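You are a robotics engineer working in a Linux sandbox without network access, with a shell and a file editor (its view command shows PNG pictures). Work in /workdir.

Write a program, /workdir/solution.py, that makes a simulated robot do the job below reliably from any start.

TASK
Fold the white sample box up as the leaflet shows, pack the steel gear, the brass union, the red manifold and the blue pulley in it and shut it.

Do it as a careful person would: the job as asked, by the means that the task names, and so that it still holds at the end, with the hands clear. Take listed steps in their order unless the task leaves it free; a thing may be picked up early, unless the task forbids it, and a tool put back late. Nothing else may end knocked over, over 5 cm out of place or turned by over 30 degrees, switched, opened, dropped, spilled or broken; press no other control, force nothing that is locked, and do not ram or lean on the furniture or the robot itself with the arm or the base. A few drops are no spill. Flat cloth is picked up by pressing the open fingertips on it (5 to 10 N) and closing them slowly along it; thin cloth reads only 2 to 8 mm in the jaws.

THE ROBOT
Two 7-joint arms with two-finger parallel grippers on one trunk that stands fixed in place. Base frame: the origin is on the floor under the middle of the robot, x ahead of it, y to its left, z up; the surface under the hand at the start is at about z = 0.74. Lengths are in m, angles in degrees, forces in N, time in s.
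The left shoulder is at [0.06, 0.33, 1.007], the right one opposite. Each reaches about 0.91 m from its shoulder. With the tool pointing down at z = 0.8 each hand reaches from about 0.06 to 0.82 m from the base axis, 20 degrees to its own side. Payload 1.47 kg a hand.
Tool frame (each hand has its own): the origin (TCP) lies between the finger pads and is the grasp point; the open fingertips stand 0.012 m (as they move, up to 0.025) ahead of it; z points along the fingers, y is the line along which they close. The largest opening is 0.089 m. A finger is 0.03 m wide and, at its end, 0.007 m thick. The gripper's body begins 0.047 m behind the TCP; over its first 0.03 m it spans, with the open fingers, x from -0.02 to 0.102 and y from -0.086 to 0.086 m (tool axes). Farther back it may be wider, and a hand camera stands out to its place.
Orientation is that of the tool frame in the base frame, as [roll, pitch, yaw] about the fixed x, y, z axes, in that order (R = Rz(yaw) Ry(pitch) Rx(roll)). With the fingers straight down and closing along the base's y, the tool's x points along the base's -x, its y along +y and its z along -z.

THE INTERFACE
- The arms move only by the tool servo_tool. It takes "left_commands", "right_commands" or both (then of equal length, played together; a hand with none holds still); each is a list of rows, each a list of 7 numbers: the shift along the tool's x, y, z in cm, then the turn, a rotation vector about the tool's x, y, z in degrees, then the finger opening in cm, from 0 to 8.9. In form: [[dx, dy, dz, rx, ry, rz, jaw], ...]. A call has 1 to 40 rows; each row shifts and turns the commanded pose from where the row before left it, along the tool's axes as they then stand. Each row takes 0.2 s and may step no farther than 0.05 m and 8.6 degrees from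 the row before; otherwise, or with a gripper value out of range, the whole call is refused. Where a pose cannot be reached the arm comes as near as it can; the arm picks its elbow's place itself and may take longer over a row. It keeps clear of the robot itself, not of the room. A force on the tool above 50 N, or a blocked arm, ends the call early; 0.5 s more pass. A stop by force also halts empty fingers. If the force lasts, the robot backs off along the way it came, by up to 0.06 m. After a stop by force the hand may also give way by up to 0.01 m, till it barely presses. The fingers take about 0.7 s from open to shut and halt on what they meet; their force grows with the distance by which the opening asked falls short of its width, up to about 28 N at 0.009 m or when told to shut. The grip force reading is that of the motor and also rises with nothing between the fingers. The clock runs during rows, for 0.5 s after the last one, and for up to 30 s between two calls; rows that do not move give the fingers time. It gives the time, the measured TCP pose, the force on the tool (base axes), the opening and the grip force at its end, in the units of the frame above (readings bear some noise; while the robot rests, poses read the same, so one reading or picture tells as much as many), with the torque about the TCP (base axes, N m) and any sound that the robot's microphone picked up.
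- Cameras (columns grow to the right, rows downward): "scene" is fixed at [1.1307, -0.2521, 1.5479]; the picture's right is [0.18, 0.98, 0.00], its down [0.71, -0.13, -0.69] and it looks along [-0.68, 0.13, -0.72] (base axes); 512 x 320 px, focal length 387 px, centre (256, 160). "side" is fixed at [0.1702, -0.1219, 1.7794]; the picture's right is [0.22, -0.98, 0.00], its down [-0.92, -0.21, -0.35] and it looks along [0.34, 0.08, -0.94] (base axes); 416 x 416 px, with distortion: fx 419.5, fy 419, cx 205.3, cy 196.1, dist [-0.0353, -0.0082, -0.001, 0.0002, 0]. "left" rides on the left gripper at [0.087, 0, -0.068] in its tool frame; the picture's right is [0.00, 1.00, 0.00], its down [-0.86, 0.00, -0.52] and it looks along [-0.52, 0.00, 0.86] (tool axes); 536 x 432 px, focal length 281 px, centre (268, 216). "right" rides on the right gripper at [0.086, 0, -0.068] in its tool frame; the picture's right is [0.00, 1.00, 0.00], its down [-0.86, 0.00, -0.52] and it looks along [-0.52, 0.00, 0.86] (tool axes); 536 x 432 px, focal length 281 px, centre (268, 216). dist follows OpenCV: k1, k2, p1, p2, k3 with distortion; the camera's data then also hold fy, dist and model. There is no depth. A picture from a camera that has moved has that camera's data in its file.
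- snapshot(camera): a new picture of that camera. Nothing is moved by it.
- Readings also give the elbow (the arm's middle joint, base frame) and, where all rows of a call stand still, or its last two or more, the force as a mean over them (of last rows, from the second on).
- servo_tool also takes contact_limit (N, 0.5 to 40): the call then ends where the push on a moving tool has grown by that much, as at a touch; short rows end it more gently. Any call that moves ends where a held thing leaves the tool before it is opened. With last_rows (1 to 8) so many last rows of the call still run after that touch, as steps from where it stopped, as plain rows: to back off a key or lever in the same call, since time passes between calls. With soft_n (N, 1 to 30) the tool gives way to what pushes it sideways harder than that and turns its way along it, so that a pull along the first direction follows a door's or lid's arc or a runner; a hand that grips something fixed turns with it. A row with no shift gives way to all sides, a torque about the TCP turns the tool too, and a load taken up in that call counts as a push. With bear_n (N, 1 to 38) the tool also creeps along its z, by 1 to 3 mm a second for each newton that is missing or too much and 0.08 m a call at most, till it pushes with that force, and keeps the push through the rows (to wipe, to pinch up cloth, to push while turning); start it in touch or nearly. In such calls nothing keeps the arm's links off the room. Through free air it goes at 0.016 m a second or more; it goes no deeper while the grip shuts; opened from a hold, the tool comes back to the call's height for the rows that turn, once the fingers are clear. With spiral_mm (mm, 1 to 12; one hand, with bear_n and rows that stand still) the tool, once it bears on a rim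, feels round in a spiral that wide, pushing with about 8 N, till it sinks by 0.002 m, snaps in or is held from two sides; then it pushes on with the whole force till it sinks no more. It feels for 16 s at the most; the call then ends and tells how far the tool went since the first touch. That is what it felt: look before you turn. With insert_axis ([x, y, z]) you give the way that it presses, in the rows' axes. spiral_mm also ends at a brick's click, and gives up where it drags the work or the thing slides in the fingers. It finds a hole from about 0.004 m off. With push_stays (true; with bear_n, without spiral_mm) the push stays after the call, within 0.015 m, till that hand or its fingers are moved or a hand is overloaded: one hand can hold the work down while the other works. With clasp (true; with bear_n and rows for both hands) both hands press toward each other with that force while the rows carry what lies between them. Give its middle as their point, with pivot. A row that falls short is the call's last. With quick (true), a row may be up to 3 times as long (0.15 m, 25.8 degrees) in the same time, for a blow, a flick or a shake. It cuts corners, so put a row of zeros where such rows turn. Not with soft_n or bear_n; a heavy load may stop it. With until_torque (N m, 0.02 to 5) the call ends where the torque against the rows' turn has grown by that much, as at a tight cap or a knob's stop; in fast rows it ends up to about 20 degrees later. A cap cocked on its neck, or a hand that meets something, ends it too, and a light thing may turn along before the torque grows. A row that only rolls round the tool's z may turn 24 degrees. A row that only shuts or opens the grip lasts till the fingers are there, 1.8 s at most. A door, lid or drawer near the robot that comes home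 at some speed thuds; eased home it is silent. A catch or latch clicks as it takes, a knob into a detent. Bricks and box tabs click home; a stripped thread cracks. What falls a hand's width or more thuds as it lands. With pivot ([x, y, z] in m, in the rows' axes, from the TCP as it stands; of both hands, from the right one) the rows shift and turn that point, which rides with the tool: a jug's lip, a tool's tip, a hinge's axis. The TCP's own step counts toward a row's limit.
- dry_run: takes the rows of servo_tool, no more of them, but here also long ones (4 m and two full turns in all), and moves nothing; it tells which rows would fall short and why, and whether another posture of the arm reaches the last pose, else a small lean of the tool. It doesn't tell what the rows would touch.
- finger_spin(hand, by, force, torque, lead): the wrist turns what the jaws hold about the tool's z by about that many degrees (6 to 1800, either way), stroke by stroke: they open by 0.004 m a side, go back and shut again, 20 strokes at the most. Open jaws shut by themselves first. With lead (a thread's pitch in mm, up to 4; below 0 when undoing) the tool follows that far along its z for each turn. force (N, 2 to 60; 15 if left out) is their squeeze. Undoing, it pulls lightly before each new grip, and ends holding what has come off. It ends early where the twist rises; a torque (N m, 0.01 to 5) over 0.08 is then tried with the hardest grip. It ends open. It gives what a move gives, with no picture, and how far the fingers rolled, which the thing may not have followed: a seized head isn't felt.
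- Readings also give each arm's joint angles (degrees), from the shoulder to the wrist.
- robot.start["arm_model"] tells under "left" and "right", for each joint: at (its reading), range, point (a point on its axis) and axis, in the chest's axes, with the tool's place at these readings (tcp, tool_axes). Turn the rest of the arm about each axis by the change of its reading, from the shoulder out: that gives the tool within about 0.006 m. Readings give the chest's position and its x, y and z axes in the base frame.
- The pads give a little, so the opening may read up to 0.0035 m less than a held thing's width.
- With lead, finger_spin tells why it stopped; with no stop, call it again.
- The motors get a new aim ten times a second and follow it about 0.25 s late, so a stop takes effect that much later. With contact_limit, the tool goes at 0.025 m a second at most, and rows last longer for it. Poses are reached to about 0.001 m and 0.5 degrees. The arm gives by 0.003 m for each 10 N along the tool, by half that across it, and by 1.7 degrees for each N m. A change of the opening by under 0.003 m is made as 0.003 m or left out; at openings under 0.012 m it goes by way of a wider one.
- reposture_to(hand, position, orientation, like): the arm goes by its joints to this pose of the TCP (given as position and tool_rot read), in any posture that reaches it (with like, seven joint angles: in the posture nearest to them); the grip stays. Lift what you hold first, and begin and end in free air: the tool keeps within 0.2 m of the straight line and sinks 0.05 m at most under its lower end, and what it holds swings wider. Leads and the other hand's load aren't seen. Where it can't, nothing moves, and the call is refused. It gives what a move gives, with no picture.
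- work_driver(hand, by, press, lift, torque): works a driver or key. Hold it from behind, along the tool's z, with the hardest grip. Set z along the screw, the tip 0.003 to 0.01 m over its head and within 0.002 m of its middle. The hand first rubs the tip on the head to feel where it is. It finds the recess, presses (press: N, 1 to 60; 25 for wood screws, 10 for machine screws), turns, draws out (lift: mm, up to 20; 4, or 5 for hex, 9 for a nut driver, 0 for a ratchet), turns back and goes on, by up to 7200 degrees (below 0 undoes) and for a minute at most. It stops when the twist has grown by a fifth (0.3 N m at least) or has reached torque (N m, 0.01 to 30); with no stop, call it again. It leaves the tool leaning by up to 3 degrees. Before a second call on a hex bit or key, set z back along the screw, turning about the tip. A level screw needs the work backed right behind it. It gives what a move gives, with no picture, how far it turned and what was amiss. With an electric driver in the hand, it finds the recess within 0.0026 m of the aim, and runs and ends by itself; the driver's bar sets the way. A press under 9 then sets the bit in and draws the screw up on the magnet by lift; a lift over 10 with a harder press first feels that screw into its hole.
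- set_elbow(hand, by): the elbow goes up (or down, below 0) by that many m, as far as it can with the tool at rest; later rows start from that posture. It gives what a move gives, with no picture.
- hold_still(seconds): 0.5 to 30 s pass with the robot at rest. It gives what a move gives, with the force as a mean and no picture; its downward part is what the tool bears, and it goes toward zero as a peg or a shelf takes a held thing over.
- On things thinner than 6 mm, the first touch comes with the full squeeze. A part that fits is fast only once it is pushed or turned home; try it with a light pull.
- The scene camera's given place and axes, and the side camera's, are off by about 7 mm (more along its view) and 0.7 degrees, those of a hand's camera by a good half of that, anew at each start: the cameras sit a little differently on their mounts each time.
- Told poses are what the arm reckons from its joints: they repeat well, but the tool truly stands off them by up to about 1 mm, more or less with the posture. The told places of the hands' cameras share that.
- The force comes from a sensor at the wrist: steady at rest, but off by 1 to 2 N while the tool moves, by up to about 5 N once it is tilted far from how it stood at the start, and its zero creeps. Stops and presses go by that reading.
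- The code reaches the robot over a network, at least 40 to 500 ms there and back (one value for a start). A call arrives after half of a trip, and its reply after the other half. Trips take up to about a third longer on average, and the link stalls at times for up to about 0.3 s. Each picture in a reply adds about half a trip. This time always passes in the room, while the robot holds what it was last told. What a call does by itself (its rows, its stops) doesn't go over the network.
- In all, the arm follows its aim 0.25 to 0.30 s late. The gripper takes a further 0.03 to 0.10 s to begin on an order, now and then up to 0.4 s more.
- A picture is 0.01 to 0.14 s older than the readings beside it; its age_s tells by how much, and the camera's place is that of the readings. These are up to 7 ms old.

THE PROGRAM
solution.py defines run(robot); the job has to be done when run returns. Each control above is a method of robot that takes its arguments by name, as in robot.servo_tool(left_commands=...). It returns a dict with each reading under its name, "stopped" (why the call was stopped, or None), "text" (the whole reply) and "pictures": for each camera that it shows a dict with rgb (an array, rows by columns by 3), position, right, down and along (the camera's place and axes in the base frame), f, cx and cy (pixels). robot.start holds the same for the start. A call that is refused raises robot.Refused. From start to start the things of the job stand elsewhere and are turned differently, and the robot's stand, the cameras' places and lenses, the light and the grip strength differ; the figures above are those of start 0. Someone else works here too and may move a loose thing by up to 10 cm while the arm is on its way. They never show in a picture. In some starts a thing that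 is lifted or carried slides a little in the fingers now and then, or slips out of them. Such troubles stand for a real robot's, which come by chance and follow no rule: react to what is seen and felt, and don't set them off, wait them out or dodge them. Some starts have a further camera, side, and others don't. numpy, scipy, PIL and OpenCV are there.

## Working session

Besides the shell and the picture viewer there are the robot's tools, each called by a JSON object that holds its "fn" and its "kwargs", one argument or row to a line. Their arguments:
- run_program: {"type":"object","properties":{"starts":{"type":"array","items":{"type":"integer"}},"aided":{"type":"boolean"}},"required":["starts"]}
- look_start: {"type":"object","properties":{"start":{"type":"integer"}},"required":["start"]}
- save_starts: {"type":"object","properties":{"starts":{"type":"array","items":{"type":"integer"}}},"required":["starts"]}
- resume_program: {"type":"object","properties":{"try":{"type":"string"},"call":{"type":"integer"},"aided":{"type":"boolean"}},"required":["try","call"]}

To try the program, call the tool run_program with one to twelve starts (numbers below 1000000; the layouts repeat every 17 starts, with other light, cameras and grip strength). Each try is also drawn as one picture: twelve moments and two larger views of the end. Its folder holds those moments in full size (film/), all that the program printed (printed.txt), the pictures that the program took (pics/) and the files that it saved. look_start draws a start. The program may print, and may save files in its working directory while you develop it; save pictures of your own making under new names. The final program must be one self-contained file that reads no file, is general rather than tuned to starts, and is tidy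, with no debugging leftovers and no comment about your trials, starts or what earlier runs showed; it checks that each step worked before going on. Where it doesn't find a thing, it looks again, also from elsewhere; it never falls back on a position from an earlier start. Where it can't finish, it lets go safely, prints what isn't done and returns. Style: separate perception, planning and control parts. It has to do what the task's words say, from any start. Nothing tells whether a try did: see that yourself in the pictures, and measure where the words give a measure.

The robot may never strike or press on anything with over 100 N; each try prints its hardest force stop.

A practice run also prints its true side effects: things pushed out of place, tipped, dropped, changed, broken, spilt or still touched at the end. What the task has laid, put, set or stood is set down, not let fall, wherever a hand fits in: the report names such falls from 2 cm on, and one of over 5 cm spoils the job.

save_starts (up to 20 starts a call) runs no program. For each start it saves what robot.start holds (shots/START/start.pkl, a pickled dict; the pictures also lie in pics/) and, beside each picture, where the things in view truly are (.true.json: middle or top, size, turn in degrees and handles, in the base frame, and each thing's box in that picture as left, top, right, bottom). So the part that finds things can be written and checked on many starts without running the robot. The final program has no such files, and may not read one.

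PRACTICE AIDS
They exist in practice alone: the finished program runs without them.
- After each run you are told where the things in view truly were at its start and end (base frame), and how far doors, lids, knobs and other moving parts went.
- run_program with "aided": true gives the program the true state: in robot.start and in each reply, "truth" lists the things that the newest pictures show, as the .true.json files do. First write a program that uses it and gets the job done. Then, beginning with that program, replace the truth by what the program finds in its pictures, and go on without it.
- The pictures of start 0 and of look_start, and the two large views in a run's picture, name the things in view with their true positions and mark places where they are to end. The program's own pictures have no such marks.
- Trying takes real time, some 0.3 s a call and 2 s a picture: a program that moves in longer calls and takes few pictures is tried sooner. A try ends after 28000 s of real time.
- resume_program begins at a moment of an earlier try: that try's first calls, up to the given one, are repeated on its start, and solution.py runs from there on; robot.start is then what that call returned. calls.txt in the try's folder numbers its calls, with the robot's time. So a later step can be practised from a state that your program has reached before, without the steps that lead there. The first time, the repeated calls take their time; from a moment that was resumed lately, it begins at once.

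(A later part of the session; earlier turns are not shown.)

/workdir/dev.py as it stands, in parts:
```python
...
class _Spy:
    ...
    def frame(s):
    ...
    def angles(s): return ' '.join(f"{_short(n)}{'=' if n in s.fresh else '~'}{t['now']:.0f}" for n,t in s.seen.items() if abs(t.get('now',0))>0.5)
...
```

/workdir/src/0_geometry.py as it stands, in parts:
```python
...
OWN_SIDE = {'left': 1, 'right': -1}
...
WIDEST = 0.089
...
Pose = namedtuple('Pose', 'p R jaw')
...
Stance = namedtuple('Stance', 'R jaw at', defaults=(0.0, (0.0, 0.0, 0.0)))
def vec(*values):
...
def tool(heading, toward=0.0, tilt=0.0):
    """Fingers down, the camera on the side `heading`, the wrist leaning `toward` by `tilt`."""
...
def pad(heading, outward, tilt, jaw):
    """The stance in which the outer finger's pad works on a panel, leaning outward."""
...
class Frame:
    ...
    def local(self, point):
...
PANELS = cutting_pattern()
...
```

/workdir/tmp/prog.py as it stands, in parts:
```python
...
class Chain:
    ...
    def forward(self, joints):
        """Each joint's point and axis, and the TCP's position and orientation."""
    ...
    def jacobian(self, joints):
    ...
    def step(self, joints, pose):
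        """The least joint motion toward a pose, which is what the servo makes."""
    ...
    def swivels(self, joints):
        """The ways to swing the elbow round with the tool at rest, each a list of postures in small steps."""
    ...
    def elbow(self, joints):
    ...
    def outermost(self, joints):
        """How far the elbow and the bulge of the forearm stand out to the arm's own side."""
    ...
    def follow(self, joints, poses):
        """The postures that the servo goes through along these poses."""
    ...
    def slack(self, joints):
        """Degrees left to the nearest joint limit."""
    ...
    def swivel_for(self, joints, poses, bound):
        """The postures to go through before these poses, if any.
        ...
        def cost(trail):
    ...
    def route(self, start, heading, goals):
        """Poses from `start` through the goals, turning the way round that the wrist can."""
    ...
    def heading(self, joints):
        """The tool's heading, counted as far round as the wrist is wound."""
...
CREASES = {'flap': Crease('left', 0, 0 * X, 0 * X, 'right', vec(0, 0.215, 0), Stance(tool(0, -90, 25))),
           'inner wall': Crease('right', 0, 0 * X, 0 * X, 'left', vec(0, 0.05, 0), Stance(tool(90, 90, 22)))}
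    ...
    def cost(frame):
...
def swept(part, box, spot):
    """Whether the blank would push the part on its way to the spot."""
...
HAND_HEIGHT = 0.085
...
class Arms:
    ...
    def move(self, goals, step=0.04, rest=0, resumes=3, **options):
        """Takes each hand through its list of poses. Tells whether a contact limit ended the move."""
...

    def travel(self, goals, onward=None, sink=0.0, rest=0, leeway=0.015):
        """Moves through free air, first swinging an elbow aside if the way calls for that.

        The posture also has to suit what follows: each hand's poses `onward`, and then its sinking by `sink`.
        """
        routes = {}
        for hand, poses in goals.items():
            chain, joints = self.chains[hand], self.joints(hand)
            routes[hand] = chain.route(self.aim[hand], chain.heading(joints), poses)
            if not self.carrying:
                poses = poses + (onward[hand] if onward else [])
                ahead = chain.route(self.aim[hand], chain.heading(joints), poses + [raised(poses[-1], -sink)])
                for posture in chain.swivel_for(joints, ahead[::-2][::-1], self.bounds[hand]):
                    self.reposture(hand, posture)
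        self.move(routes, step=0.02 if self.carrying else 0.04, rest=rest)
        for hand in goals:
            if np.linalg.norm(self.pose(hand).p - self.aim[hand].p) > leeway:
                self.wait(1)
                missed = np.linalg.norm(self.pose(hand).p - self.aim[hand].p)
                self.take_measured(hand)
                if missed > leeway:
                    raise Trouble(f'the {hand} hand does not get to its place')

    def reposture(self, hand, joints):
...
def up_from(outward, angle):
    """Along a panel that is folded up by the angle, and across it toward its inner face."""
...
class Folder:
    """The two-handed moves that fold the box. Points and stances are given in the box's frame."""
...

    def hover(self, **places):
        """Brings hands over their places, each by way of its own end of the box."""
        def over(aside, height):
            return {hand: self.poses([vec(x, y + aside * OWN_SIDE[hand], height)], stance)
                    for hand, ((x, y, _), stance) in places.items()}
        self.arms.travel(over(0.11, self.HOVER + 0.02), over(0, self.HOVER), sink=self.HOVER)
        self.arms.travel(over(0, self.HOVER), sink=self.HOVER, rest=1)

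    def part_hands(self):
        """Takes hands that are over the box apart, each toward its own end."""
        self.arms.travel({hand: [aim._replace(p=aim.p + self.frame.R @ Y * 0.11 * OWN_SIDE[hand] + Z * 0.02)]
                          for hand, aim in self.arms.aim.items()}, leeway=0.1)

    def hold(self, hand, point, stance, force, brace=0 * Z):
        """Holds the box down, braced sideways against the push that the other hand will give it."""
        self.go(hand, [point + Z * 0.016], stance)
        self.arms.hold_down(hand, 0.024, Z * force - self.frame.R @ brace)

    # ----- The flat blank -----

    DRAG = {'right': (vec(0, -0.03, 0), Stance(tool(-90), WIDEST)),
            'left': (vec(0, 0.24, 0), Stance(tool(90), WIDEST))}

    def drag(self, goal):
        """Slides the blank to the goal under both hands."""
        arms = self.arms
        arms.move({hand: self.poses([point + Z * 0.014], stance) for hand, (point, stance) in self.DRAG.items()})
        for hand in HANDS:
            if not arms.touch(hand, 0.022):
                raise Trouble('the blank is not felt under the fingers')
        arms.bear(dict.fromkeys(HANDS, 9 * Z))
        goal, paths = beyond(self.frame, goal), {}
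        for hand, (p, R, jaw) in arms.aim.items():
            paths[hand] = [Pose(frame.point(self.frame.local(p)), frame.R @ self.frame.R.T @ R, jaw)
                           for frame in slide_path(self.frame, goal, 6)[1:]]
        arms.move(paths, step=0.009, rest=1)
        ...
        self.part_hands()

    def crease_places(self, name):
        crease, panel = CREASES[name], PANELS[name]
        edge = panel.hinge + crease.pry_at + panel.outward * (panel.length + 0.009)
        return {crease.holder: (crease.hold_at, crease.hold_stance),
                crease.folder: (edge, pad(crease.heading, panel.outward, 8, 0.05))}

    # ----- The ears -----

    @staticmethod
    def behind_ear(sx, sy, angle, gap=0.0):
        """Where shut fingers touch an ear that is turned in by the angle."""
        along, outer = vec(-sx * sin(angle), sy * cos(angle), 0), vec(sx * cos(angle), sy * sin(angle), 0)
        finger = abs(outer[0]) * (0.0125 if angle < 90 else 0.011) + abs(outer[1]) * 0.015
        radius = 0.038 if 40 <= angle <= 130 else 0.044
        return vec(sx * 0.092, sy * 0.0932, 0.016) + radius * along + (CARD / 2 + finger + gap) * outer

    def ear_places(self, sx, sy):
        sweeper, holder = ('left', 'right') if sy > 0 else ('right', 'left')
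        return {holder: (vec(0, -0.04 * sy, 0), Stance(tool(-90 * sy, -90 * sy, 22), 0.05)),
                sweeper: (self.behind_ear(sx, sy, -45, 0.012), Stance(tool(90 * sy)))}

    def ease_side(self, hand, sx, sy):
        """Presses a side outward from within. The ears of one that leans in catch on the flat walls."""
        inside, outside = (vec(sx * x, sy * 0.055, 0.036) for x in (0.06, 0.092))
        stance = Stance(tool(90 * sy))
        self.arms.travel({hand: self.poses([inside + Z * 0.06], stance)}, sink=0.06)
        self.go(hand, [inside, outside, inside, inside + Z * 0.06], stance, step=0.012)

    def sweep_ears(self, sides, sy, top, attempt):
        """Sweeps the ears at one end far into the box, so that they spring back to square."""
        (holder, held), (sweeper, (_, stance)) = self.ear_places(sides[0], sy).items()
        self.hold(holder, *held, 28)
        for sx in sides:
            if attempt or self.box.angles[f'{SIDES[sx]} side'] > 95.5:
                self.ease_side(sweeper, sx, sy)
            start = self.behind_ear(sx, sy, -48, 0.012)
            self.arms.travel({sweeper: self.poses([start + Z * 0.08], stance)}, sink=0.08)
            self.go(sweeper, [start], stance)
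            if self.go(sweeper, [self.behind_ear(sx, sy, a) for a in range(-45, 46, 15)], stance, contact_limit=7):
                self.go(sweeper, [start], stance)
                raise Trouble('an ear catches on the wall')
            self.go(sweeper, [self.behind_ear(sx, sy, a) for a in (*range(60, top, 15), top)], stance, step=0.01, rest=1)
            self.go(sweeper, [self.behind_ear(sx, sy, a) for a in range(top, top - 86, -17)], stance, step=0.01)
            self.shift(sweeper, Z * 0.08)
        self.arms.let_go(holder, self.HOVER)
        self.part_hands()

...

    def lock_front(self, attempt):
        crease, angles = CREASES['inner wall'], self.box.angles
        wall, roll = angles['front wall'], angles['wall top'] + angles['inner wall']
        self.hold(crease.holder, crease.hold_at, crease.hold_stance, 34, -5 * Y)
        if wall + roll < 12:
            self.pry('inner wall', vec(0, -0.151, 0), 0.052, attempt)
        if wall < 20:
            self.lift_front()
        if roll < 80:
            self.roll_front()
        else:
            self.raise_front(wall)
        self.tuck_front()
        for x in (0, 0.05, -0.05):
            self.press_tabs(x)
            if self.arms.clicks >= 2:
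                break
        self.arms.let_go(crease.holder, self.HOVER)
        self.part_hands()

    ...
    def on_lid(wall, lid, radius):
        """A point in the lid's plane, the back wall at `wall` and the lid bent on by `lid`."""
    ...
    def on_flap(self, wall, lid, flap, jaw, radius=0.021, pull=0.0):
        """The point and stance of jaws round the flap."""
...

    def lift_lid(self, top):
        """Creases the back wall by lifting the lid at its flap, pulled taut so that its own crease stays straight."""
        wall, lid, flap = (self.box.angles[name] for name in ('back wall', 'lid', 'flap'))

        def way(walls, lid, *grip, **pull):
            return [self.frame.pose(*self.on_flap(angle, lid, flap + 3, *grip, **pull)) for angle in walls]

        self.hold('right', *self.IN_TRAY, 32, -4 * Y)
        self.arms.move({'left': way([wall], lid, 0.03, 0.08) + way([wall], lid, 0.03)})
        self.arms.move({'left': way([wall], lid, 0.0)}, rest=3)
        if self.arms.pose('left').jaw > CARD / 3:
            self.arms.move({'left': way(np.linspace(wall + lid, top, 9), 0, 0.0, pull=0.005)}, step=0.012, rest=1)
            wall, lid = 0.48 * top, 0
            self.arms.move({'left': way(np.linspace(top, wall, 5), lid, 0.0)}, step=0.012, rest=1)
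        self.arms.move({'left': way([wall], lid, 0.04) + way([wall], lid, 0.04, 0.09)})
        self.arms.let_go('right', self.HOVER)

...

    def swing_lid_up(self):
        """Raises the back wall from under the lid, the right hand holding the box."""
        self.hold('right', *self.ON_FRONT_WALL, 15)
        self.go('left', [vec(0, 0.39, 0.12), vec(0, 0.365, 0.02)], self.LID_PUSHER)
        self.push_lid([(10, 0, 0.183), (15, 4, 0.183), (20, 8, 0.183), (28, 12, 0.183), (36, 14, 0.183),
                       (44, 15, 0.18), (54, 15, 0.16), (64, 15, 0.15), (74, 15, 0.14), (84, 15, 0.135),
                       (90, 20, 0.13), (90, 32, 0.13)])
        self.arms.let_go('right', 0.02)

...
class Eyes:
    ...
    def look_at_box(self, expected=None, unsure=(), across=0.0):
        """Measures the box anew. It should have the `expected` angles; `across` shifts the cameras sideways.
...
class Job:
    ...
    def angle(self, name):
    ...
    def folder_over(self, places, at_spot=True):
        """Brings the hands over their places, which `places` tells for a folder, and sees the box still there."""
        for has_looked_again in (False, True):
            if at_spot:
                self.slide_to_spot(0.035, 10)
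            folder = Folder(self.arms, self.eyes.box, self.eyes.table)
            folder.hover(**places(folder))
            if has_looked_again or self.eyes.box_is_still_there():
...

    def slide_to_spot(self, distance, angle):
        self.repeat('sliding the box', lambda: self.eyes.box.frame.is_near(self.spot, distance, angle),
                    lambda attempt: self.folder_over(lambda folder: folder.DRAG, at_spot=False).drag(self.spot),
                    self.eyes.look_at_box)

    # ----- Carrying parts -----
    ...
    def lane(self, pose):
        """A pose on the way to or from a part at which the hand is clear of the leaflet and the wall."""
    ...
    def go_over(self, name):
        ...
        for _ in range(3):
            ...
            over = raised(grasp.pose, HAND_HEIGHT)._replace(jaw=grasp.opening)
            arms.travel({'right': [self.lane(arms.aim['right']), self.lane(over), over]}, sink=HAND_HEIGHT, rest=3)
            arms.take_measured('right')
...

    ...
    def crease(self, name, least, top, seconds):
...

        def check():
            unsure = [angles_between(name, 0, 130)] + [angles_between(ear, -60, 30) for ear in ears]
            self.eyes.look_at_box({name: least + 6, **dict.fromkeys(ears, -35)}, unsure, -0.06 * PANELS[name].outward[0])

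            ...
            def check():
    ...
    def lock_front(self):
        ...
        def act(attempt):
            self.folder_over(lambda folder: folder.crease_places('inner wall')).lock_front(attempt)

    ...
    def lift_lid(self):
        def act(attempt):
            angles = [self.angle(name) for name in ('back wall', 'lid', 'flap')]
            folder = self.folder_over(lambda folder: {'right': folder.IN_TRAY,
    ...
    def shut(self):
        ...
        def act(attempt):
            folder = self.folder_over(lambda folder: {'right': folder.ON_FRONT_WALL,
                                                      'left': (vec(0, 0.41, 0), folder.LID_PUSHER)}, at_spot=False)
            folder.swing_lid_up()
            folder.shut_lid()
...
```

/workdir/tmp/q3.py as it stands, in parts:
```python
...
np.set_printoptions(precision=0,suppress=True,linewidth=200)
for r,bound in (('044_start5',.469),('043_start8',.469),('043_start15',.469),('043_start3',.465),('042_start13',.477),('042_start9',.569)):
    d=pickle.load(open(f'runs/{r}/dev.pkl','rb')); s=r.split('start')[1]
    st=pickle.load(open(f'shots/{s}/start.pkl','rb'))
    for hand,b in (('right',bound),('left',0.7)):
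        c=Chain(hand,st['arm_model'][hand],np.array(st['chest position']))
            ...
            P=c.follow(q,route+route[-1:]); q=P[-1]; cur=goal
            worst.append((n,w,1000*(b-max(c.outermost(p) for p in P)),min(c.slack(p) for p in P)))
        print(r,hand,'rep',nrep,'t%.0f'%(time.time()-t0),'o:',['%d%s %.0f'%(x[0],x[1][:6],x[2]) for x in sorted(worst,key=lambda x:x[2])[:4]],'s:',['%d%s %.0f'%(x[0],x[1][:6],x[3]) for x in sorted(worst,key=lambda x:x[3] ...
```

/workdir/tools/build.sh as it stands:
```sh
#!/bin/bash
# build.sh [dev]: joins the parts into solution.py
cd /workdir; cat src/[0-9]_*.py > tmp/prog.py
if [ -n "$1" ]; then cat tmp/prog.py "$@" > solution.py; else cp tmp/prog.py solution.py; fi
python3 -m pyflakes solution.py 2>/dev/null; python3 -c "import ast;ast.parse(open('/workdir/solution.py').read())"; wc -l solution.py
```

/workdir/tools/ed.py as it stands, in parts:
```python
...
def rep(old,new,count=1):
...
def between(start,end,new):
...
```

```bash
cd /workdir && python3 - <<'EOF'
s=open('/workdir/tmp/q3.py').read()
s=s.replace("for r,bound in (('044_start5',.469),('043_start8',.469),('043_start15',.469),('043_start3',.465),('042_start13',.477),('042_start9',.569)):","for r,bound,lo,hi in (('044_start5',.469,69,72),('043_start3',.465,274,308),('043_start15',.469,176,200)):")
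s=s.replace("(('right',bound),('left',0.7))","(('right',bound),)")
s=s.replace("            worst.append(","            if lo<=n<=hi and w in ('travel','part_hands','hold','roll_front','lift_front'): print(n,w,'via',len(via) if w in('travel','part_hands') else '',q,'real',np.array(h[hand][3]),'elbow',1000*c.elbow(q),[int(1000*(b-c.outermost(p))) for p in P][::2])\n            worst.append(")
open('/workdir/tmp/q4.py','w').write(s)
EOF
tools/py tmp/q4.py | cut -c1-230
```

```text
71 part_hands via 0 [103.  -0. -82. 134.  32.  41.  89.] real [109. -12. -87. 136.  14.  37. 103.] elbow [ 109. -312. 1300.] [128, 75, 23]
72 travel via 0 [ 96. -14. -73. 132.   9.  42. 109.] real [ 96. -14. -73. 132.   9.  42. 109.] elbow [ 116. -379. 1295.] [-37, -39]
044_start5 right rep 4 t1 o: ['72travel -40', '19withdr 16', '22travel 18', '71part_h 23'] s: ['26travel 19', '28travel 20', '36travel 22', '37sweep_ 28']
277 travel via 0 [-117.  -20.  159.  115.   39.   29. -167.] real [  49.   18.   -6.  116.   30.   26. -162.] elbow [ 142. -210. 1267.] [121, 109, 100, 94, 90, 89, 89, 90, 92, 95, 98, 101, 105, 109, 113, 118, 123, 127, 132, 137, 1
279 travel via 0 [-114.  -35.  161.   96.   37.   31. -156.] real [  57.   34.   -8.   97.   26.   28. -150.] elbow [ 159. -146. 1218.] [158, 195, 213]
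282 hold via  [-117.  -44.  167.   95.   44.   23. -163.] real [  54.   42.   -4.   97.   31.   20. -156.] elbow [ 181. -123. 1184.] [221, 237]
302 part_hands via 0 [-119.  -23.  162.  114.   42.   26. -170.] real [  46.   22.   -3.  116.   31.   23. -163.] elbow [ 153. -198. 1257.] [206, 171, 152]
304 travel via 0 [-110.   12.  136.  125.   -6.   60.   64.] real [ 10.  -9.  12. 125.   6.  61.  55.] elbow [  86. -366. 1301.] [149, 141, 132, 122, 111, 100, 88, 74, 60, 45, 29, 14, 1, -9, -19, -27, -30]
305 travel via 2 [-139.    6.  164.  121.   -2.   65.  115.] real [  7.  -6.  16. 121.   2.  65. 112.] elbow [  83. -330. 1304.] [-7, -3, 0, 2, 4]
308 travel via 2 [-127.  -40.  153.   81.   47.   65.    9.] real [12. 40. 30. 84.  7. 54. 30.] elbow [ 215. -167. 1202.] [-2, 36, 75, 104, 127, 144, 158, 169, 174]
043_start3 right rep 14 t6 o: ['304travel -31', '2travel -24', '305travel -7', '308travel -2'] s: ['286hold_d 5', '302part_h 5', '285hold_d 5', '284hold_d 6']
192 lift_front via  [-36.   6.  67. 156.  50.  12.  -5.] real [ 14.   3.  18. 155.  58.  16. -11.] elbow [ 130. -320. 1296.] [61, 22]
193 lift_front via  [-19.  10.  61. 131. -10.  41.  62.] real [ 17.   6.  24. 132.  -0.  40.  54.] elbow [ 149. -312. 1291.] [41, 43, 40]
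194 lift_front via  [-31. -13.  67. 139.  21.  45.  34.] real [ 14.  -5.  22. 140.   7.  42.  44.] elbow [  47. -265. 1297.] [47, 81]
195 roll_front via  [-39.  -7.  71. 149.  11.  34.  35.] real [ 11.  -2.  20. 149.   2.  33.  43.] elbow [  78. -280. 1300.] [79, 65]
196 roll_front via  [-43.   0.  80. 140.  -1.  40.  50.] real [ 14.   0.  23. 140.  -0.  40.  50.] elbow [ 104. -300. 1300.] [64, 46]
197 roll_front via  [-19.  29.  65. 125. -36.  48.  81.] real [ 20.  14.  24. 127.  -9.  41.  62.] elbow [ 227. -337. 1253.] [-12, 23]
198 roll_front via  [-23.  26.  67. 128. -35.  46.  79.] real [ 18.  12.  24. 130.  -7.  40.  60.] elbow [ 215. -344. 1261.] [13]
199 roll_front via  [-20.  28.  65. 127. -36.  46.  81.] real [ 19.  14.  24. 129.  -8.  38.  61.] elbow [ 224. -341. 1255.] [17]
043_start15 right rep 16 t7 o: ['197roll_f -13', '213tuck_f 8', '183touch 10', '184pry 12'] s: ['139sweep_ 11', '140sweep_ 12', '2travel 14', '138travel 17']
```

```bash
cd /workdir && cat > tmp/e3.py <<'EOF'
import sys; sys.path.insert(0,'/workdir/tools')
from ed import *
between("    def swivels(self, joints):","    def elbow(self, joints):",'''    def swivels(self, joints):
        """The ways to swing the elbow round with the tool at rest, each a list of postures in steps."""
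        pose = Pose(*self.forward(joints)[2:], 0.0)
        idle = np.linalg.svd(self.jacobian(joints)[0])[2][-1]
        found = [[]]
        for way in (idle, -idle):
            posture, trail = joints, []
            for count in range(1, 81):
                onward = np.linalg.svd(self.jacobian(posture)[0])[2][-1]
                way = onward * np.sign(onward @ way)
                posture = self.step(posture + 4 * way, pose)
                if (np.linalg.norm(self.elbow(posture) - self.elbow(joints)) > 0.25
                        or self.slack(posture) < min(3, self.slack(joints))):
                    break
                if count % 4 == 0:
                    trail = trail + [posture]
                    found.append(trail)
        return found

''')
between("        def cost(trail):","    def route(self, start, heading, goals):",'''        def cost(trail):
            start = trail[-1] if trail else joints
            postures = [start] + self.follow(start, poses)
            excess = np.maximum([self.outermost(posture) + 0.04 - bound for posture in postures], 0)
            cramped = max(15 - min(self.slack(posture) for posture in postures), 0)
            return (70 * excess.max() ** 2 + 30 * excess[-1] ** 2 + 0.01 * cramped - self.elbow(postures[-1])[2]
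                    + 0.015 * bool(trail) + 0.001 * len(trail))
        return min(self.swivels(joints), key=cost)[::-2][::-1]

''')
EOF
tools/py tmp/e3.py && tools/build.sh dev.py && tools/py tmp/q3.py
```

```text
1911 solution.py
044_start5 right rep 4 t2 o: ['19withdr 16', '22travel 18', '48travel 22', '71part_h 24'] s: ['26travel 27', '28travel 30', '39sweep_ 31', '37sweep_ 33']
044_start5 left rep 0 t2 o: ['48travel 196', '50travel 205', '59sweep_ 215', '61sweep_ 220'] s: ['64sweep_ 23', '65sweep_ 25', '63travel 27', '66sweep_ 35']
043_start8 right rep 17 t8 o: ['170lift_f -47', '171lift_f -15', '160pry -10', '161touch -10'] s: ['119sweep_ 16', '117travel 16', '118sweep_ 17', '113sweep_ 17']
043_start8 left rep 4 t6 o: ['228part_h 155', '230travel 165', '27travel 168', '203travel 170'] s: ['237travel 7', '252travel 8', '265travel 9', '279travel 10']
043_start15 right rep 20 t8 o: ['197roll_f -12', '25set_do 5', '183touch 9', '184pry 11'] s: ['20pick_u 9', '139sweep_ 12', '140sweep_ 14', '2travel 14']
043_start15 left rep 6 t5 o: ['300travel 114', '295withdr 122', '287travel 122', '282withdr 126'] s: ['226travel 13', '162sweep_ 13', '161travel 14', '157sweep_ 15']
043_start3 right rep 21 t9 o: ['2travel -24', '304travel -21', '305travel -10', '308travel 3'] s: ['302part_h 4', '286hold_d 6', '285hold_d 6', '304travel 6']
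043_start3 left rep 6 t8 o: ['358travel 125', '386travel 168', '387travel 170', '382part_h 171'] s: ['359travel 19', '372withdr 20', '362part_h 21', '367travel 21']
042_start13 right rep 23 t14 o: ['216travel 15', '224travel 18', '497travel 21', '131travel 26'] s: ['154overfo 10', '275travel 14', '285hold_d 14', '284bear 14']
042_start13 left rep 10 t10 o: ['372travel 25', '516part_h 29', '512travel 30', '520travel 31'] s: ['333overfo 8', '320pry 10', '321touch 11', '334overfo 12']
042_start9 right rep 11 t13 o: ['182travel 41', '184travel 54', '465pick_u 71', '466grip 71'] s: ['120overfo 5', '121overfo 10', '109pry 12', '99travel 13']
042_start9 left rep 7 t8 o: ['356travel -9', '476travel 31', '480part_h 31', '485travel 34'] s: ['298overfo 13', '140hold_d 13', '139bear 13', '137bear 13']
```

```bash
cd /workdir && cat > tmp/e4.py <<'EOF'
import sys; sys.path.insert(0,'/workdir/tools')
from ed import *
between("    def travel(self, goals, onward=None,","        self.move(routes, step=0.02 if self.carrying",'''    def travel(self, goals, onward=None, rest=0, leeway=0.015):
        """Moves through free air, first swinging an elbow aside if the way, or the poses `onward`, call for that."""
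        routes = {}
        for hand, poses in goals.items():
            chain, joints = self.chains[hand], self.joints(hand)
            routes[hand] = chain.route(self.aim[hand], chain.heading(joints), poses)
            if not self.carrying:
                ahead = chain.route(self.aim[hand], chain.heading(joints), poses + (onward[hand] if onward else []))
                for posture in chain.swivel_for(joints, ahead[::-2][::-1], self.bounds[hand]):
                    self.reposture(hand, posture)
''')
between("    def hover(self, **places):","    def part_hands(self):",'''    def hover(self, places):
        """Brings each hand, by way of its own end of the box, over the first of the places where it will work."""
        def over(hand, aside, height):
            (x, y, _), stance = places[hand][0]
            return self.poses([vec(x, y + aside * OWN_SIDE[hand], height)], stance)
        ready = {hand: over(hand, 0, self.HOVER) for hand in places}
        work = {hand: [self.frame.pose(*place) for place in places[hand]] for hand in places}
        self.arms.travel({hand: over(hand, 0.11, self.HOVER + 0.02) for hand in places},
                         {hand: ready[hand] + work[hand] for hand in places})
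        self.arms.travel(ready, work, rest=1)

''')
rep('''    DRAG = {'right': (vec(0, -0.03, 0), Stance(tool(-90), WIDEST)),
            'left': (vec(0, 0.24, 0), Stance(tool(90), WIDEST))}

''','''    DRAG = {'right': (vec(0, -0.03, 0), Stance(tool(-90), WIDEST)),
            'left': (vec(0, 0.24, 0), Stance(tool(90), WIDEST))}

    def drag_places(self, goal):
        return {hand: [(point, stance), (self.frame.local(goal.point(point)), stance)]
                for hand, (point, stance) in self.DRAG.items()}

''')
between("    def crease_places(self, name):","    # ----- The ears -----",'''    @staticmethod
    def crease_places(name):
        crease, panel = CREASES[name], PANELS[name]
        edge = panel.hinge + crease.pry_at + panel.outward * (panel.length + 0.009)
        folded = panel.hinge + crease.push_at + panel.length * up_from(panel.outward, 150)[0]
        return {crease.holder: [(crease.hold_at, crease.hold_stance)],
                crease.folder: [(edge, pad(crease.heading, panel.outward, 8, 0.05)),
                                (folded, pad(crease.heading, panel.outward, 12, 0.05))]}

''')
rep('''        return {holder: (vec(0, -0.04 * sy, 0), Stance(tool(-90 * sy, -90 * sy, 22), 0.05)),
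                sweeper: (self.behind_ear(sx, sy, -45, 0.012), Stance(tool(90 * sy)))}
''','''        return {holder: [(vec(0, -0.04 * sy, 0), Stance(tool(-90 * sy, -90 * sy, 22), 0.05))],
                sweeper: [(self.behind_ear(sx, sy, angle, 0.012), Stance(tool(90 * sy))) for angle in (-45, 60, 160)]}
''')
rep('''        self.arms.travel({hand: self.poses([inside + Z * 0.06], stance)}, sink=0.06)
''','''        self.arms.travel({hand: self.poses([inside + Z * 0.06], stance)}, {hand: self.poses([outside], stance)})
''')
rep('''        (holder, held), (sweeper, (_, stance)) = self.ear_places(sides[0], sy).items()
        self.hold(holder, *held, 28)
''','''        (holder, held), (sweeper, swept) = self.ear_places(sides[0], sy).items()
        stance = swept[0][1]
        self.hold(holder, *held[0], 28)
''')
rep('''            self.arms.travel({sweeper: self.poses([start + Z * 0.08], stance)}, sink=0.08)
''','''            self.arms.travel({sweeper: self.poses([start + Z * 0.08], stance)},
                             {sweeper: [self.frame.pose(*place) for place in self.ear_places(sx, sy)[sweeper]]})
''')
rep('''    def lock_front(self, attempt):
        crease, angles''','''    def front_places(self):
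        places = self.crease_places('inner wall')
        places['right'] += [(vec(0, -0.213, 0), pad(0, -Y, 20, 0.05)), (vec(0, -0.205, 0.11), Stance(tool(0))),
                            (vec(0, -0.205, 0.04), Stance(tool(0))), (vec(0, -0.093, 0.01), Stance(tool(0)))]
        return places

    def lock_front(self, attempt):
        crease, angles''')
rep("            folder.hover(**places(folder))","            folder.hover(places(folder))")
rep("self.folder_over(lambda folder: folder.DRAG, at_spot=False).drag(self.spot),\n                    self.eyes.look_at_box)",
    "self.folder_over(places, at_spot=False).drag(self.spot), self.eyes.look_at_box)")
rep('''    def slide_to_spot(self, distance, angle):
''','''    def slide_to_spot(self, distance, angle):
        def places(folder):
            return folder.drag_places(self.spot)

''')
rep("self.folder_over(lambda folder: folder.crease_places('inner wall')).lock_front(attempt)","self.folder_over(Folder.front_places).lock_front(attempt)")
rep('''            arms.travel({'right': [self.lane(arms.aim['right']), self.lane(over), over]}, sink=HAND_HEIGHT, rest=3)''',
'''            arms.travel({'right': [self.lane(arms.aim['right']), self.lane(over), over]}, {'right': [grasp.pose]}, rest=3)''')
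between('''            angles = [self.angle(name) for name in ('back wall', 'lid', 'flap')]''',"        def check():\n            self.eyes.look_at_box({'back wall': 30}",'''            self.folder_over(Folder.lift_places, at_spot=self.angle('back wall') < 3).lift_lid(62 + 3 * attempt)

''')
rep('''    def lift_lid(self, top):
''','''    def lift_places(self):
        wall, lid, flap = (self.box.angles[name] for name in ('back wall', 'lid', 'flap'))
        return {'right': [self.IN_TRAY], 'left': [self.on_flap(wall, lid, flap, 0.03, 0.08),
                                                  self.on_flap(wall, lid, flap, 0.0), self.on_flap(62, 0, flap, 0.0)]}

    def lift_lid(self, top):
''')
between('''            folder = self.folder_over(lambda folder: {'right': folder.ON_FRONT_WALL,''',"            folder.swing_lid_up()",'''            folder = self.folder_over(Folder.shut_places, at_spot=False)
''')
rep('''    def swing_lid_up(self):
''','''    def shut_places(self):
        pushed = [vec(0, 0.41, 0), *(self.on_lid(*setting) for setting in ((10, 0, 0.183), (90, 20, 0.13), (90, 90, 0.13)))]
        return {'right': [self.ON_FRONT_WALL], 'left': [(point, self.LID_PUSHER) for point in pushed]}

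    def swing_lid_up(self):
''')
EOF
tools/py tmp/e4.py && tools/build.sh dev.py dev_fault.py && grep -n "sink" src/*.py; awk 'length>120{print FILENAME": "FNR": "length}' src/*.py
```

```text
1948 solution.py
src/3_control.py: 387: 121
src/3_control.py: 541: 124
src/4_job.py: 175: 122
src/4_job.py: 271: 121
src/4_job.py: 320: 121
```

{"fn": "run_program", "kwargs": {
  "starts": [15,2,8,5,0,3,6,10,12,14],
  "aided": true
}}

```text
start 15: the program ran to its end; ended at 925 s after 510 calls; force stops 0; side effects: none; picture: runs/045_start15/film.png
truly, at the start (base frame, m): white sample box middle [0.417, 0.053, 0.741], turned -24.0 degrees; steel gear middle [0.689, -0.192, 0.748], turned 12.0 degrees; white sample box inside top [0.418, 0.055, 0.743], turned -24.0 degrees; brass union middle [0.354, -0.178, 0.751], turned -15.0 degrees; red manifold middle [0.351, -0.246, 0.749], turned 176.0 degrees; blue pulley middle [0.609, -0.244, 0.749], turned -163.0 degrees; white sample box inner wall middle [0.344, -0.11, 0.741], turned to -0.0 degrees (shut 90.0, open 0.0); white sample box wall top middle [0.355, -0.084, 0.741], turned to -0.0 degrees (shut 90.0, open 0.0); white sample box right side middle [0.524, 0.005, 0.741], turned to 0.0 degrees (shut 90.0, open 0.0); white sample box back wall middle [0.467, 0.165, 0.741], turned to -0.0 degrees (shut 90.0, open 0.0); white sample box front wall middle [0.367, -0.058, 0.741], turned to -0.0 degrees (shut 90.0, open 0.0); white sample box right back ear middle [0.574, 0.116, 0.741], turned to 0.0 degrees (shut 90.0, open 0.0); white sample box right front ear middle [0.474, -0.106, 0.741], turned to -0.0 degrees (shut 90.0, open 0.0); white sample box left side middle [0.31, 0.102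, 0.741], turned to 0.0 degrees (shut 90.0, open 0.0); white sample box left back ear middle [0.361, 0.212, 0.741], turned to 0.0 degrees (shut 90.0, open 0.0); white sample box left front ear middle [0.26, -0.01, 0.741], turned to 0.0 degrees (shut 90.0, open 0.0)
truly, at the end (base frame, m): white sample box middle [0.418, 0.056, 0.741], turned -13.0 degrees; steel gear middle [0.462, 0.082, 0.751], turned -15.0 degrees; white sample box inside top [0.419, 0.058, 0.743], turned -13.0 degrees; brass union middle [0.375, 0.031, 0.754], turned -13.0 degrees; red manifold middle [0.443, 0.014, 0.752], turned 168.0 degrees; blue pulley middle [0.391, 0.096, 0.752], turned 168.0 degrees; white sample box wall top middle [0.398, -0.035, 0.793], turned to 81.1 degrees (shut 90.0, open 0.0); white sample box front wall middle [0.397, -0.038, 0.767], turned to 89.5 degrees (shut 90.0, open 0.0); white sample box inner wall middle [0.399, -0.031, 0.768], turned to 98.0 degrees (shut 90.0, open 0.0); white sample box lid flap middle [0.399, -0.028, 0.765], turned to 88.2 degrees (shut 90.0, open 0.0); white sample box left front ear middle [0.337, -0.021, 0.767], turned to 89.6 degrees (shut 90.0, open 0.0); white sample box right front ear middle [0.459, -0.049, 0.767], turned to 89.6 degrees (shut 90.0, open 0.0); white sample box back wall middle [0.44, 0.151, 0.767], turned to 90.0 degrees (shut 90.0, open 0.0); white sample box left back ear middle [0.377, 0.161, 0.767], turned to 89.6 degrees (shut 90.0, open 0.0); white sample box lid middle [0.419, 0.061, 0.789], turned to 92.1 degrees (shut 90.0, open 0.0); white sample box right back ear middle [0.5, 0.134, 0.767], turned to 89.6 degrees (shut 90.0, open 0.0)
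truly, parts that move: white sample box inner wall turns from 90 (shut) to 0 (open) degrees: -0 at the start, -0 to 108.1 on the way, 98 at the end; white sample box wall top turns from 90 (shut) to 0 (open) degrees: -0 at the start, -0 to 97.9 on the way, 81.1 at the end; white sample box right side turns from 90 (shut) to 0 (open) degrees: 0 at the start, 0 to 158.3 on the way, 89.4 at the end; white sample box back wall turns from 90 (shut) to 0 (open) degrees: -0 at the start, -0 to 90.5 on the way, 90 at the end; white sample box front wall turns from 90 (shut) to 0 (open) degrees: -0 at the start, -0 to 90.5 on the way, 89.5 at the end; white sample box right back ear turns from 90 (shut) to 0 (open) degrees: 0 at the start, -70.5 to 158.3 on the way, 89.6 at the end; white sample box right front ear turns from 90 (shut) to 0 (open) degrees: -0 at the start, -70.5 to 163.2 on the way, 89.6 at the end; white sample box left side turns from 90 (shut) to 0 (open) degrees: 0 at the start, 0 to 157.7 on the way, 89.4 at the end
brass union: stopped in row 1 (right hand): the arm was blocked (forearm on something outside); the commanded pose is now the measured one
blue pulley: the part slipped out of the fingers
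on the way to look: stopped in row 5 (right hand): the arm was blocked (forearm on something outside); the commanded pose is now the measured one
The box is folded, packed and shut.
t 924 calls 510 real 1344 IW=98 WT=81 fS~89 BW=90 FW=90 fBE=90 fFE=90 NS~89 NBE=90 NFE=90 L=92 F=88 NW~97 fW~97

start 2: the program ran to its end; ended at 933 s after 469 calls; force stops 0; side effects: none; picture: runs/045_start2/film.png
truly, at the start (base frame, m): white sample box middle [0.628, -0.023, 0.741], turned 11.0 degrees; steel gear middle [0.832, -0.216, 0.748], turned 59.0 degrees; white sample box inside top [0.628, -0.021, 0.743], turned 11.0 degrees; brass union middle [0.507, -0.219, 0.751], turned -157.0 degrees; red manifold middle [0.563, -0.315, 0.749], turned -76.0 degrees; blue pulley middle [0.715, -0.303, 0.749], turned -44.0 degrees; white sample box left back ear middle [0.491, 0.075, 0.741], turned to 0.0 degrees (shut 90.0, open 0.0); white sample box left side middle [0.513, -0.045, 0.741], turned to 0.0 degrees (shut 90.0, open 0.0); white sample box left lid wing middle [0.478, 0.196, 0.741], turned to 0.0 degrees (shut 90.0, open 0.0); white sample box back wall middle [0.606, 0.097, 0.741], turned to -0.0 degrees (shut 90.0, open 0.0); white sample box lid middle [0.584, 0.212, 0.741], turned to 0.0 degrees (shut 90.0, open 0.0); white sample box left front ear middle [0.536, -0.165, 0.741], turned to -0.0 degrees (shut 90.0, open 0.0); white sample box right back ear middle [0.721, 0.118, 0.741], turned to 0.0 degrees (shut 90.0, open 0.0); white sample box lid flap middle [0.564, 0.323, 0.741], turned to 0.0 degrees (shut 90.0, open 0.0); white sample box front wall middle [0.651, -0.143, 0.741], turned to -0.0 degrees (shut 90.0, open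 0.0); white sample box right lid wing middle [0.689, 0.235, 0.741], turned to 0.0 degrees (shut 90.0, open 0.0)
truly, at the end (base frame, m): white sample box middle [0.505, -0.001, 0.741], turned 0.0 degrees; steel gear middle [0.541, 0.033, 0.751], turned 59.0 degrees; white sample box inside top [0.505, 0.001, 0.743], turned 0.0 degrees; brass union middle [0.468, -0.035, 0.754], turned 179.0 degrees; red manifold middle [0.539, -0.036, 0.752], turned -1.0 degrees; blue pulley middle [0.47, 0.033, 0.752], turned -44.0 degrees; white sample box wall top middle [0.504, -0.095, 0.793], turned to 81.3 degrees (shut 90.0, open 0.0); white sample box front wall middle [0.504, -0.098, 0.767], turned to 89.5 degrees (shut 90.0, open 0.0); white sample box inner wall middle [0.504, -0.091, 0.768], turned to 97.8 degrees (shut 90.0, open 0.0); white sample box lid flap middle [0.504, -0.087, 0.765], turned to 88.2 degrees (shut 90.0, open 0.0); white sample box left front ear middle [0.441, -0.094, 0.767], turned to 89.6 degrees (shut 90.0, open 0.0); white sample box right front ear middle [0.566, -0.095, 0.767], turned to 89.6 degrees (shut 90.0, open 0.0); white sample box lid middle [0.505, 0.004, 0.789], turned to 92.1 degrees (shut 90.0, open 0.0); white sample box left lid wing middle [0.42, 0.002, 0.769], turned to 95.9 degrees (shut 90.0, open 0.0); white sample box right lid wing middle [0.589, 0.0, 0.769], turned to 96.1 degrees (shut 90.0, open 0.0); white sample box left side middle [0.413, 0.0, 0.767], turned to 89.4 degrees (shut 90.0, open 0.0)
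truly, parts that move: white sample box left back ear turns from 90 (shut) to 0 (open) degrees: 0 at the start, -68.9 to 159.2 on the way, 89.6 at the end; white sample box left side turns from 90 (shut) to 0 (open) degrees: 0 at the start, 0 to 157.8 on the way, 89.4 at the end; white sample box left lid wing turns from 90 (shut) to 0 (open) degrees: 0 at the start, 0 to 160.5 on the way, 95.9 at the end; white sample box back wall turns from 90 (shut) to 0 (open) degrees: -0 at the start, -0.1 to 90.5 on the way, 90 at the end; white sample box lid turns from 90 (shut) to 0 (open) degrees: 0 at the start, -1.6 to 92.1 on the way, 92.1 at the end; white sample box left front ear turns from 90 (shut) to 0 (open) degrees: -0 at the start, -68.9 to 164.7 on the way, 89.6 at the end; white sample box right back ear turns from 90 (shut) to 0 (open) degrees: 0 at the start, -70.5 to 159.1 on the way, 89.6 at the end; white sample box lid flap turns from 90 (shut) to 0 (open) degrees: 0 at the start, 0 to 109.6 on the way, 88.2 at the end
turning the front ears in: an ear catches on the wall
The box is folded, packed and shut.
t 932 calls 469 real 1328 NBE~90 NS=89 NW=96 BW~90 L=92 NFE=90 fBE~90 F=88 FW=90 fW=96 WT=81 IW=98 fFE=90 fS~89

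start 8: the program ran to its end; ended at 976 s after 507 calls; force stops 0; side effects: none; picture: runs/045_start8/film.png
truly, at the start (base frame, m): white sample box middle [0.469, 0.109, 0.741], turned -6.0 degrees; steel gear middle [0.403, -0.376, 0.748], turned -107.0 degrees; white sample box inside top [0.469, 0.11, 0.743], turned -6.0 degrees; brass union middle [0.388, -0.163, 0.751], turned -96.0 degrees; red manifold middle [0.565, -0.138, 0.749], turned 96.0 degrees; blue pulley middle [0.338, -0.272, 0.749], turned -23.0 degrees; white sample box left side middle [0.352, 0.12, 0.741], turned to 0.0 degrees (shut 90.0, open 0.0); white sample box left front ear middle [0.34, -0.001, 0.741], turned to -0.0 degrees (shut 90.0, open 0.0); white sample box front wall middle [0.457, -0.013, 0.741], turned to -0.0 degrees (shut 90.0, open 0.0); white sample box wall top middle [0.454, -0.042, 0.741], turned to -0.0 degrees (shut 90.0, open 0.0); white sample box inner wall middle [0.451, -0.07, 0.741], turned to 0.0 degrees (shut 90.0, open 0.0); white sample box left back ear middle [0.365, 0.242, 0.741], turned to 0.0 degrees (shut 90.0, open 0.0); white sample box back wall middle [0.481, 0.23, 0.741], turned to -0.0 degrees (shut 90.0, open 0.0); white sample box right side middle [0.586, 0.097, 0.741], turned to 0.0 degrees (shut 90.0, open 0.0); white sample box right front ear middle [0.573, -0.025, 0.741], turned to -0.0 degrees (shut 90.0, open 0.0); white sample box right back ear middle [0.598, 0.218, 0.741], turned to 0.0 degrees (shut 90.0, open 0.0)
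truly, at the end (base frame, m): white sample box middle [0.415, 0.069, 0.741], turned 0.0 degrees; steel gear middle [0.452, 0.103, 0.751], turned -93.0 degrees; white sample box inside top [0.415, 0.071, 0.743], turned 0.0 degrees; brass union middle [0.379, 0.034, 0.754], turned 180.0 degrees; red manifold middle [0.45, 0.035, 0.752], turned 0.0 degrees; blue pulley middle [0.38, 0.104, 0.752], turned -38.0 degrees; white sample box wall top middle [0.414, -0.024, 0.793], turned to 81.5 degrees (shut 90.0, open 0.0); white sample box front wall middle [0.414, -0.028, 0.767], turned to 89.5 degrees (shut 90.0, open 0.0); white sample box inner wall middle [0.414, -0.02, 0.768], turned to 97.7 degrees (shut 90.0, open 0.0); white sample box lid flap middle [0.414, -0.017, 0.765], turned to 88.1 degrees (shut 90.0, open 0.0); white sample box right front ear middle [0.477, -0.025, 0.767], turned to 89.6 degrees (shut 90.0, open 0.0); white sample box left front ear middle [0.352, -0.024, 0.767], turned to 89.6 degrees (shut 90.0, open 0.0); white sample box lid middle [0.415, 0.074, 0.789], turned to 92.1 degrees (shut 90.0, open 0.0); white sample box right lid wing middle [0.5, 0.071, 0.769], turned to 94.2 degrees (shut 90.0, open 0.0); white sample box left lid wing middle [0.33, 0.072, 0.769], turned to 95.7 degrees (shut 90.0, open 0.0); white sample box right side middle [0.507, 0.068, 0.767], turned to 89.4 degrees (shut 90.0, open 0.0)
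truly, parts that move: white sample box left side turns from 90 (shut) to 0 (open) degrees: 0 at the start, 0 to 158.3 on the way, 89.4 at the end; white sample box left front ear turns from 90 (shut) to 0 (open) degrees: -0 at the start, -70.2 to 164 on the way, 89.6 at the end; white sample box front wall turns from 90 (shut) to 0 (open) degrees: -0 at the start, -0 to 90.5 on the way, 89.5 at the end; white sample box wall top turns from 90 (shut) to 0 (open) degrees: -0 at the start, -0 to 98 on the way, 81.5 at the end; white sample box inner wall turns from 90 (shut) to 0 (open) degrees: 0 at the start, 0 to 108.3 on the way, 97.7 at the end; white sample box left back ear turns from 90 (shut) to 0 (open) degrees: 0 at the start, -70.2 to 159.1 on the way, 89.6 at the end; white sample box back wall turns from 90 (shut) to 0 (open) degrees: -0 at the start, -0 to 90.5 on the way, 90 at the end; white sample box right side turns from 90 (shut) to 0 (open) degrees: 0 at the start, 0 to 158.5 on the way, 89.4 at the end
turning the front ears in: an ear catches on the wall
folding the near wing: the pad slid off the edge of the near wing
The box is folded, packed and shut.
t 975 calls 507 real 1423 NS~89 NFE=90 FW=90 WT=82 IW=98 NBE~90 BW~90 fS=89 fFE=90 fBE~90 L=92 fW=94 NW=96 F=88

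start 5: the program ran to its end; ended at 978 s after 511 calls; force stops 0; side effects: pressed on wallx+ with the arm or base; picture: runs/045_start5/film.png
truly, at the start (base frame, m): white sample box middle [0.559, 0.054, 0.741], turned -26.0 degrees; steel gear middle [0.712, -0.144, 0.748], turned 33.0 degrees; white sample box inside top [0.559, 0.056, 0.743], turned -26.0 degrees; brass union middle [0.513, -0.237, 0.751], turned 50.0 degrees; red manifold middle [0.594, -0.3, 0.749], turned 147.0 degrees; blue pulley middle [0.405, -0.247, 0.749], turned 106.0 degrees; white sample box left side middle [0.453, 0.105, 0.741], turned to 0.0 degrees (shut 90.0, open 0.0); white sample box left front ear middle [0.4, -0.005, 0.741], turned to 0.0 degrees (shut 90.0, open 0.0); white sample box left back ear middle [0.507, 0.215, 0.741], turned to 0.0 degrees (shut 90.0, open 0.0); white sample box front wall middle [0.505, -0.056, 0.741], turned to 0.0 degrees (shut 90.0, open 0.0); white sample box back wall middle [0.612, 0.164, 0.741], turned to 0.0 degrees (shut 90.0, open 0.0); white sample box wall top middle [0.493, -0.082, 0.741], turned to 0.0 degrees (shut 90.0, open 0.0); white sample box inner wall middle [0.48, -0.107, 0.741], turned to 0.0 degrees (shut 90.0, open 0.0); white sample box right side middle [0.664, 0.003, 0.741], turned to 0.0 degrees (shut 90.0, open 0.0); white sample box left lid wing middle [0.569, 0.319, 0.741], turned to 0.0 degrees (shut 90.0, open 0.0); white sample box right front ear middle [0.61, -0.107, 0.741], turned to -0.0 degrees (shut 90.0, open 0.0)
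truly, at the end (base frame, m): white sample box middle [0.473, 0.039, 0.741], turned -1.0 degrees; steel gear middle [0.51, 0.072, 0.751], turned 16.0 degrees; brass union middle [0.435, 0.005, 0.754], turned -1.0 degrees; red manifold middle [0.507, 0.004, 0.752], turned 179.0 degrees; blue pulley middle [0.436, 0.072, 0.752], turned 90.0 degrees; white sample box wall top middle [0.472, -0.055, 0.793], turned to 82.5 degrees (shut 90.0, open 0.0); white sample box front wall middle [0.472, -0.058, 0.767], turned to 89.5 degrees (shut 90.0, open 0.0); white sample box inner wall middle [0.472, -0.051, 0.768], turned to 96.7 degrees (shut 90.0, open 0.0); white sample box lid flap middle [0.472, -0.047, 0.765], turned to 87.8 degrees (shut 90.0, open 0.0); white sample box left front ear middle [0.409, -0.054, 0.767], turned to 89.6 degrees (shut 90.0, open 0.0); white sample box right front ear middle [0.534, -0.055, 0.767], turned to 89.6 degrees (shut 90.0, open 0.0); white sample box lid middle [0.473, 0.044, 0.789], turned to 92.4 degrees (shut 90.0, open 0.0); white sample box left lid wing middle [0.388, 0.043, 0.769], turned to 95.5 degrees (shut 90.0, open 0.0); white sample box right lid wing middle [0.558, 0.04, 0.769], turned to 95.2 degrees (shut 90.0, open 0.0); white sample box left side middle [0.381, 0.04, 0.767], turned to 89.4 degrees (shut 90.0, open 0.0); white sample box right side middle [0.565, 0.037, 0.767], turned to 89.6 degrees (shut 90.0, open 0.0)
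truly, parts that move: white sample box left side turns from 90 (shut) to 0 (open) degrees: 0 at the start, 0 to 157.6 on the way, 89.4 at the end; white sample box left front ear turns from 90 (shut) to 0 (open) degrees: 0 at the start, -68.3 to 164.9 on the way, 89.6 at the end; white sample box left back ear turns from 90 (shut) to 0 (open) degrees: 0 at the start, -68.2 to 157.5 on the way, 89.6 at the end; white sample box front wall turns from 90 (shut) to 0 (open) degrees: 0 at the start, 0 to 90.5 on the way, 89.5 at the end; white sample box back wall turns from 90 (shut) to 0 (open) degrees: 0 at the start, -0.1 to 90.5 on the way, 89.7 at the end; white sample box wall top turns from 90 (shut) to 0 (open) degrees: 0 at the start, 0 to 97.6 on the way, 82.5 at the end; white sample box inner wall turns from 90 (shut) to 0 (open) degrees: 0 at the start, 0 to 109.6 on the way, 96.7 at the end; white sample box right side turns from 90 (shut) to 0 (open) degrees: 0 at the start, 0 to 158.8 on the way, 89.6 at the end
on the way to look: stopped in row 8 (right hand): the arm was blocked (forearm on something outside); the commanded pose is now the measured one
The box is folded, packed and shut.
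t 978 calls 511 real 1411 NS=89 NFE=90 NBE~90 FW=90 BW~90 WT=82 IW=97 fS~90 NW=96 fFE=90 L=92 F=88 fW=95 fBE~90

start 0: the program ran to its end; ended at 1071 s after 527 calls; force stops 0; side effects: none; picture: runs/045_start0/film.png
truly, at the start (base frame, m): white sample box middle [0.447, 0.0, 0.741], turned -10.0 degrees; steel gear middle [0.616, -0.354, 0.748], turned -10.0 degrees; white sample box inside top [0.447, 0.002, 0.743], turned -10.0 degrees; brass union middle [0.467, -0.336, 0.751], turned -12.0 degrees; red manifold middle [0.684, -0.426, 0.749], turned 4.0 degrees; blue pulley middle [0.608, -0.245, 0.749], turned -15.0 degrees; white sample box back wall middle [0.467, 0.121, 0.741], turned to -0.0 degrees (shut 90.0, open 0.0); white sample box right side middle [0.562, -0.02, 0.741], turned to 0.0 degrees (shut 90.0, open 0.0); white sample box left side middle [0.331, 0.02, 0.741], turned to 0.0 degrees (shut 90.0, open 0.0); white sample box front wall middle [0.426, -0.12, 0.741], turned to -0.0 degrees (shut 90.0, open 0.0); white sample box right back ear middle [0.583, 0.1, 0.741], turned to 0.0 degrees (shut 90.0, open 0.0); white sample box left back ear middle [0.352, 0.14, 0.741], turned to 0.0 degrees (shut 90.0, open 0.0); white sample box wall top middle [0.421, -0.149, 0.741], turned to -0.0 degrees (shut 90.0, open 0.0); white sample box right front ear middle [0.541, -0.14, 0.741], turned to -0.0 degrees (shut 90.0, open 0.0); white sample box left front ear middle [0.311, -0.1, 0.741], turned to -0.0 degrees (shut 90.0, open 0.0); white sample box inner wall middle [0.416, -0.177, 0.741], turned to -0.0 degrees (shut 90.0, open 0.0)
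truly, at the end (base frame, m): white sample box middle [0.478, 0.032, 0.741], turned -2.0 degrees; steel gear middle [0.513, 0.065, 0.751], turned -14.0 degrees; white sample box inside top [0.478, 0.033, 0.743], turned -2.0 degrees; brass union middle [0.441, -0.002, 0.754], turned -2.0 degrees; red manifold middle [0.512, -0.006, 0.752], turned -2.0 degrees; blue pulley middle [0.443, 0.066, 0.752], turned -32.0 degrees; white sample box wall top middle [0.475, -0.062, 0.793], turned to 81.0 degrees (shut 90.0, open 0.0); white sample box front wall middle [0.475, -0.065, 0.767], turned to 89.5 degrees (shut 90.0, open 0.0); white sample box inner wall middle [0.475, -0.058, 0.768], turned to 98.1 degrees (shut 90.0, open 0.0); white sample box lid flap middle [0.475, -0.053, 0.765], turned to 85.4 degrees (shut 90.0, open 0.0); white sample box right front ear middle [0.537, -0.064, 0.767], turned to 89.6 degrees (shut 90.0, open 0.0); white sample box left front ear middle [0.413, -0.06, 0.767], turned to 89.6 degrees (shut 90.0, open 0.0); white sample box lid middle [0.478, 0.039, 0.789], turned to 94.4 degrees (shut 90.0, open 0.0); white sample box right lid wing middle [0.562, 0.033, 0.769], turned to 96.8 degrees (shut 90.0, open 0.0); white sample box left lid wing middle [0.393, 0.038, 0.769], turned to 97.3 degrees (shut 90.0, open 0.0); white sample box right side middle [0.569, 0.029, 0.767], turned to 89.6 degrees (shut 90.0, open 0.0)
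truly, parts that move: white sample box back wall turns from 90 (shut) to 0 (open) degrees: -0 at the start, -0 to 90.5 on the way, 87.7 at the end; white sample box right side turns from 90 (shut) to 0 (open) degrees: 0 at the start, 0 to 158.9 on the way, 89.6 at the end; white sample box left side turns from 90 (shut) to 0 (open) degrees: 0 at the start, 0 to 157.9 on the way, 89.6 at the end; white sample box front wall turns from 90 (shut) to 0 (open) degrees: -0 at the start, -0 to 90.5 on the way, 89.5 at the end; white sample box right back ear turns from 90 (shut) to 0 (open) degrees: 0 at the start, -72.2 to 158.3 on the way, 89.5 at the end; white sample box left back ear turns from 90 (shut) to 0 (open) degrees: 0 at the start, -68.9 to 161.1 on the way, 89.5 at the end; white sample box wall top turns from 90 (shut) to 0 (open) degrees: -0 at the start, -0 to 97.8 on the way, 81 at the end; white sample box right front ear turns from 90 (shut) to 0 (open) degrees: -0 at the start, -72.2 to 164.8 on the way, 89.6 at the end
folding the far side: the pad slid off the edge of the far side
turning the front ears in: an ear catches on the wall
locking the front wall: injected
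folding the far wing: the pad slid off the edge of the far wing
The box is folded, packed and shut.
t 1070 calls 527 real 1527 BW~88 fS=90 NS~90 FW=90 fBE~90 NBE~90 WT=81 fFE=90 NFE=90 IW=98 F=85 L=94 fW=97 NW=97

start 3: the program ran to its end; ended at 1134 s after 608 calls; force stops 0; side effects: none; picture: runs/045_start3/film.png
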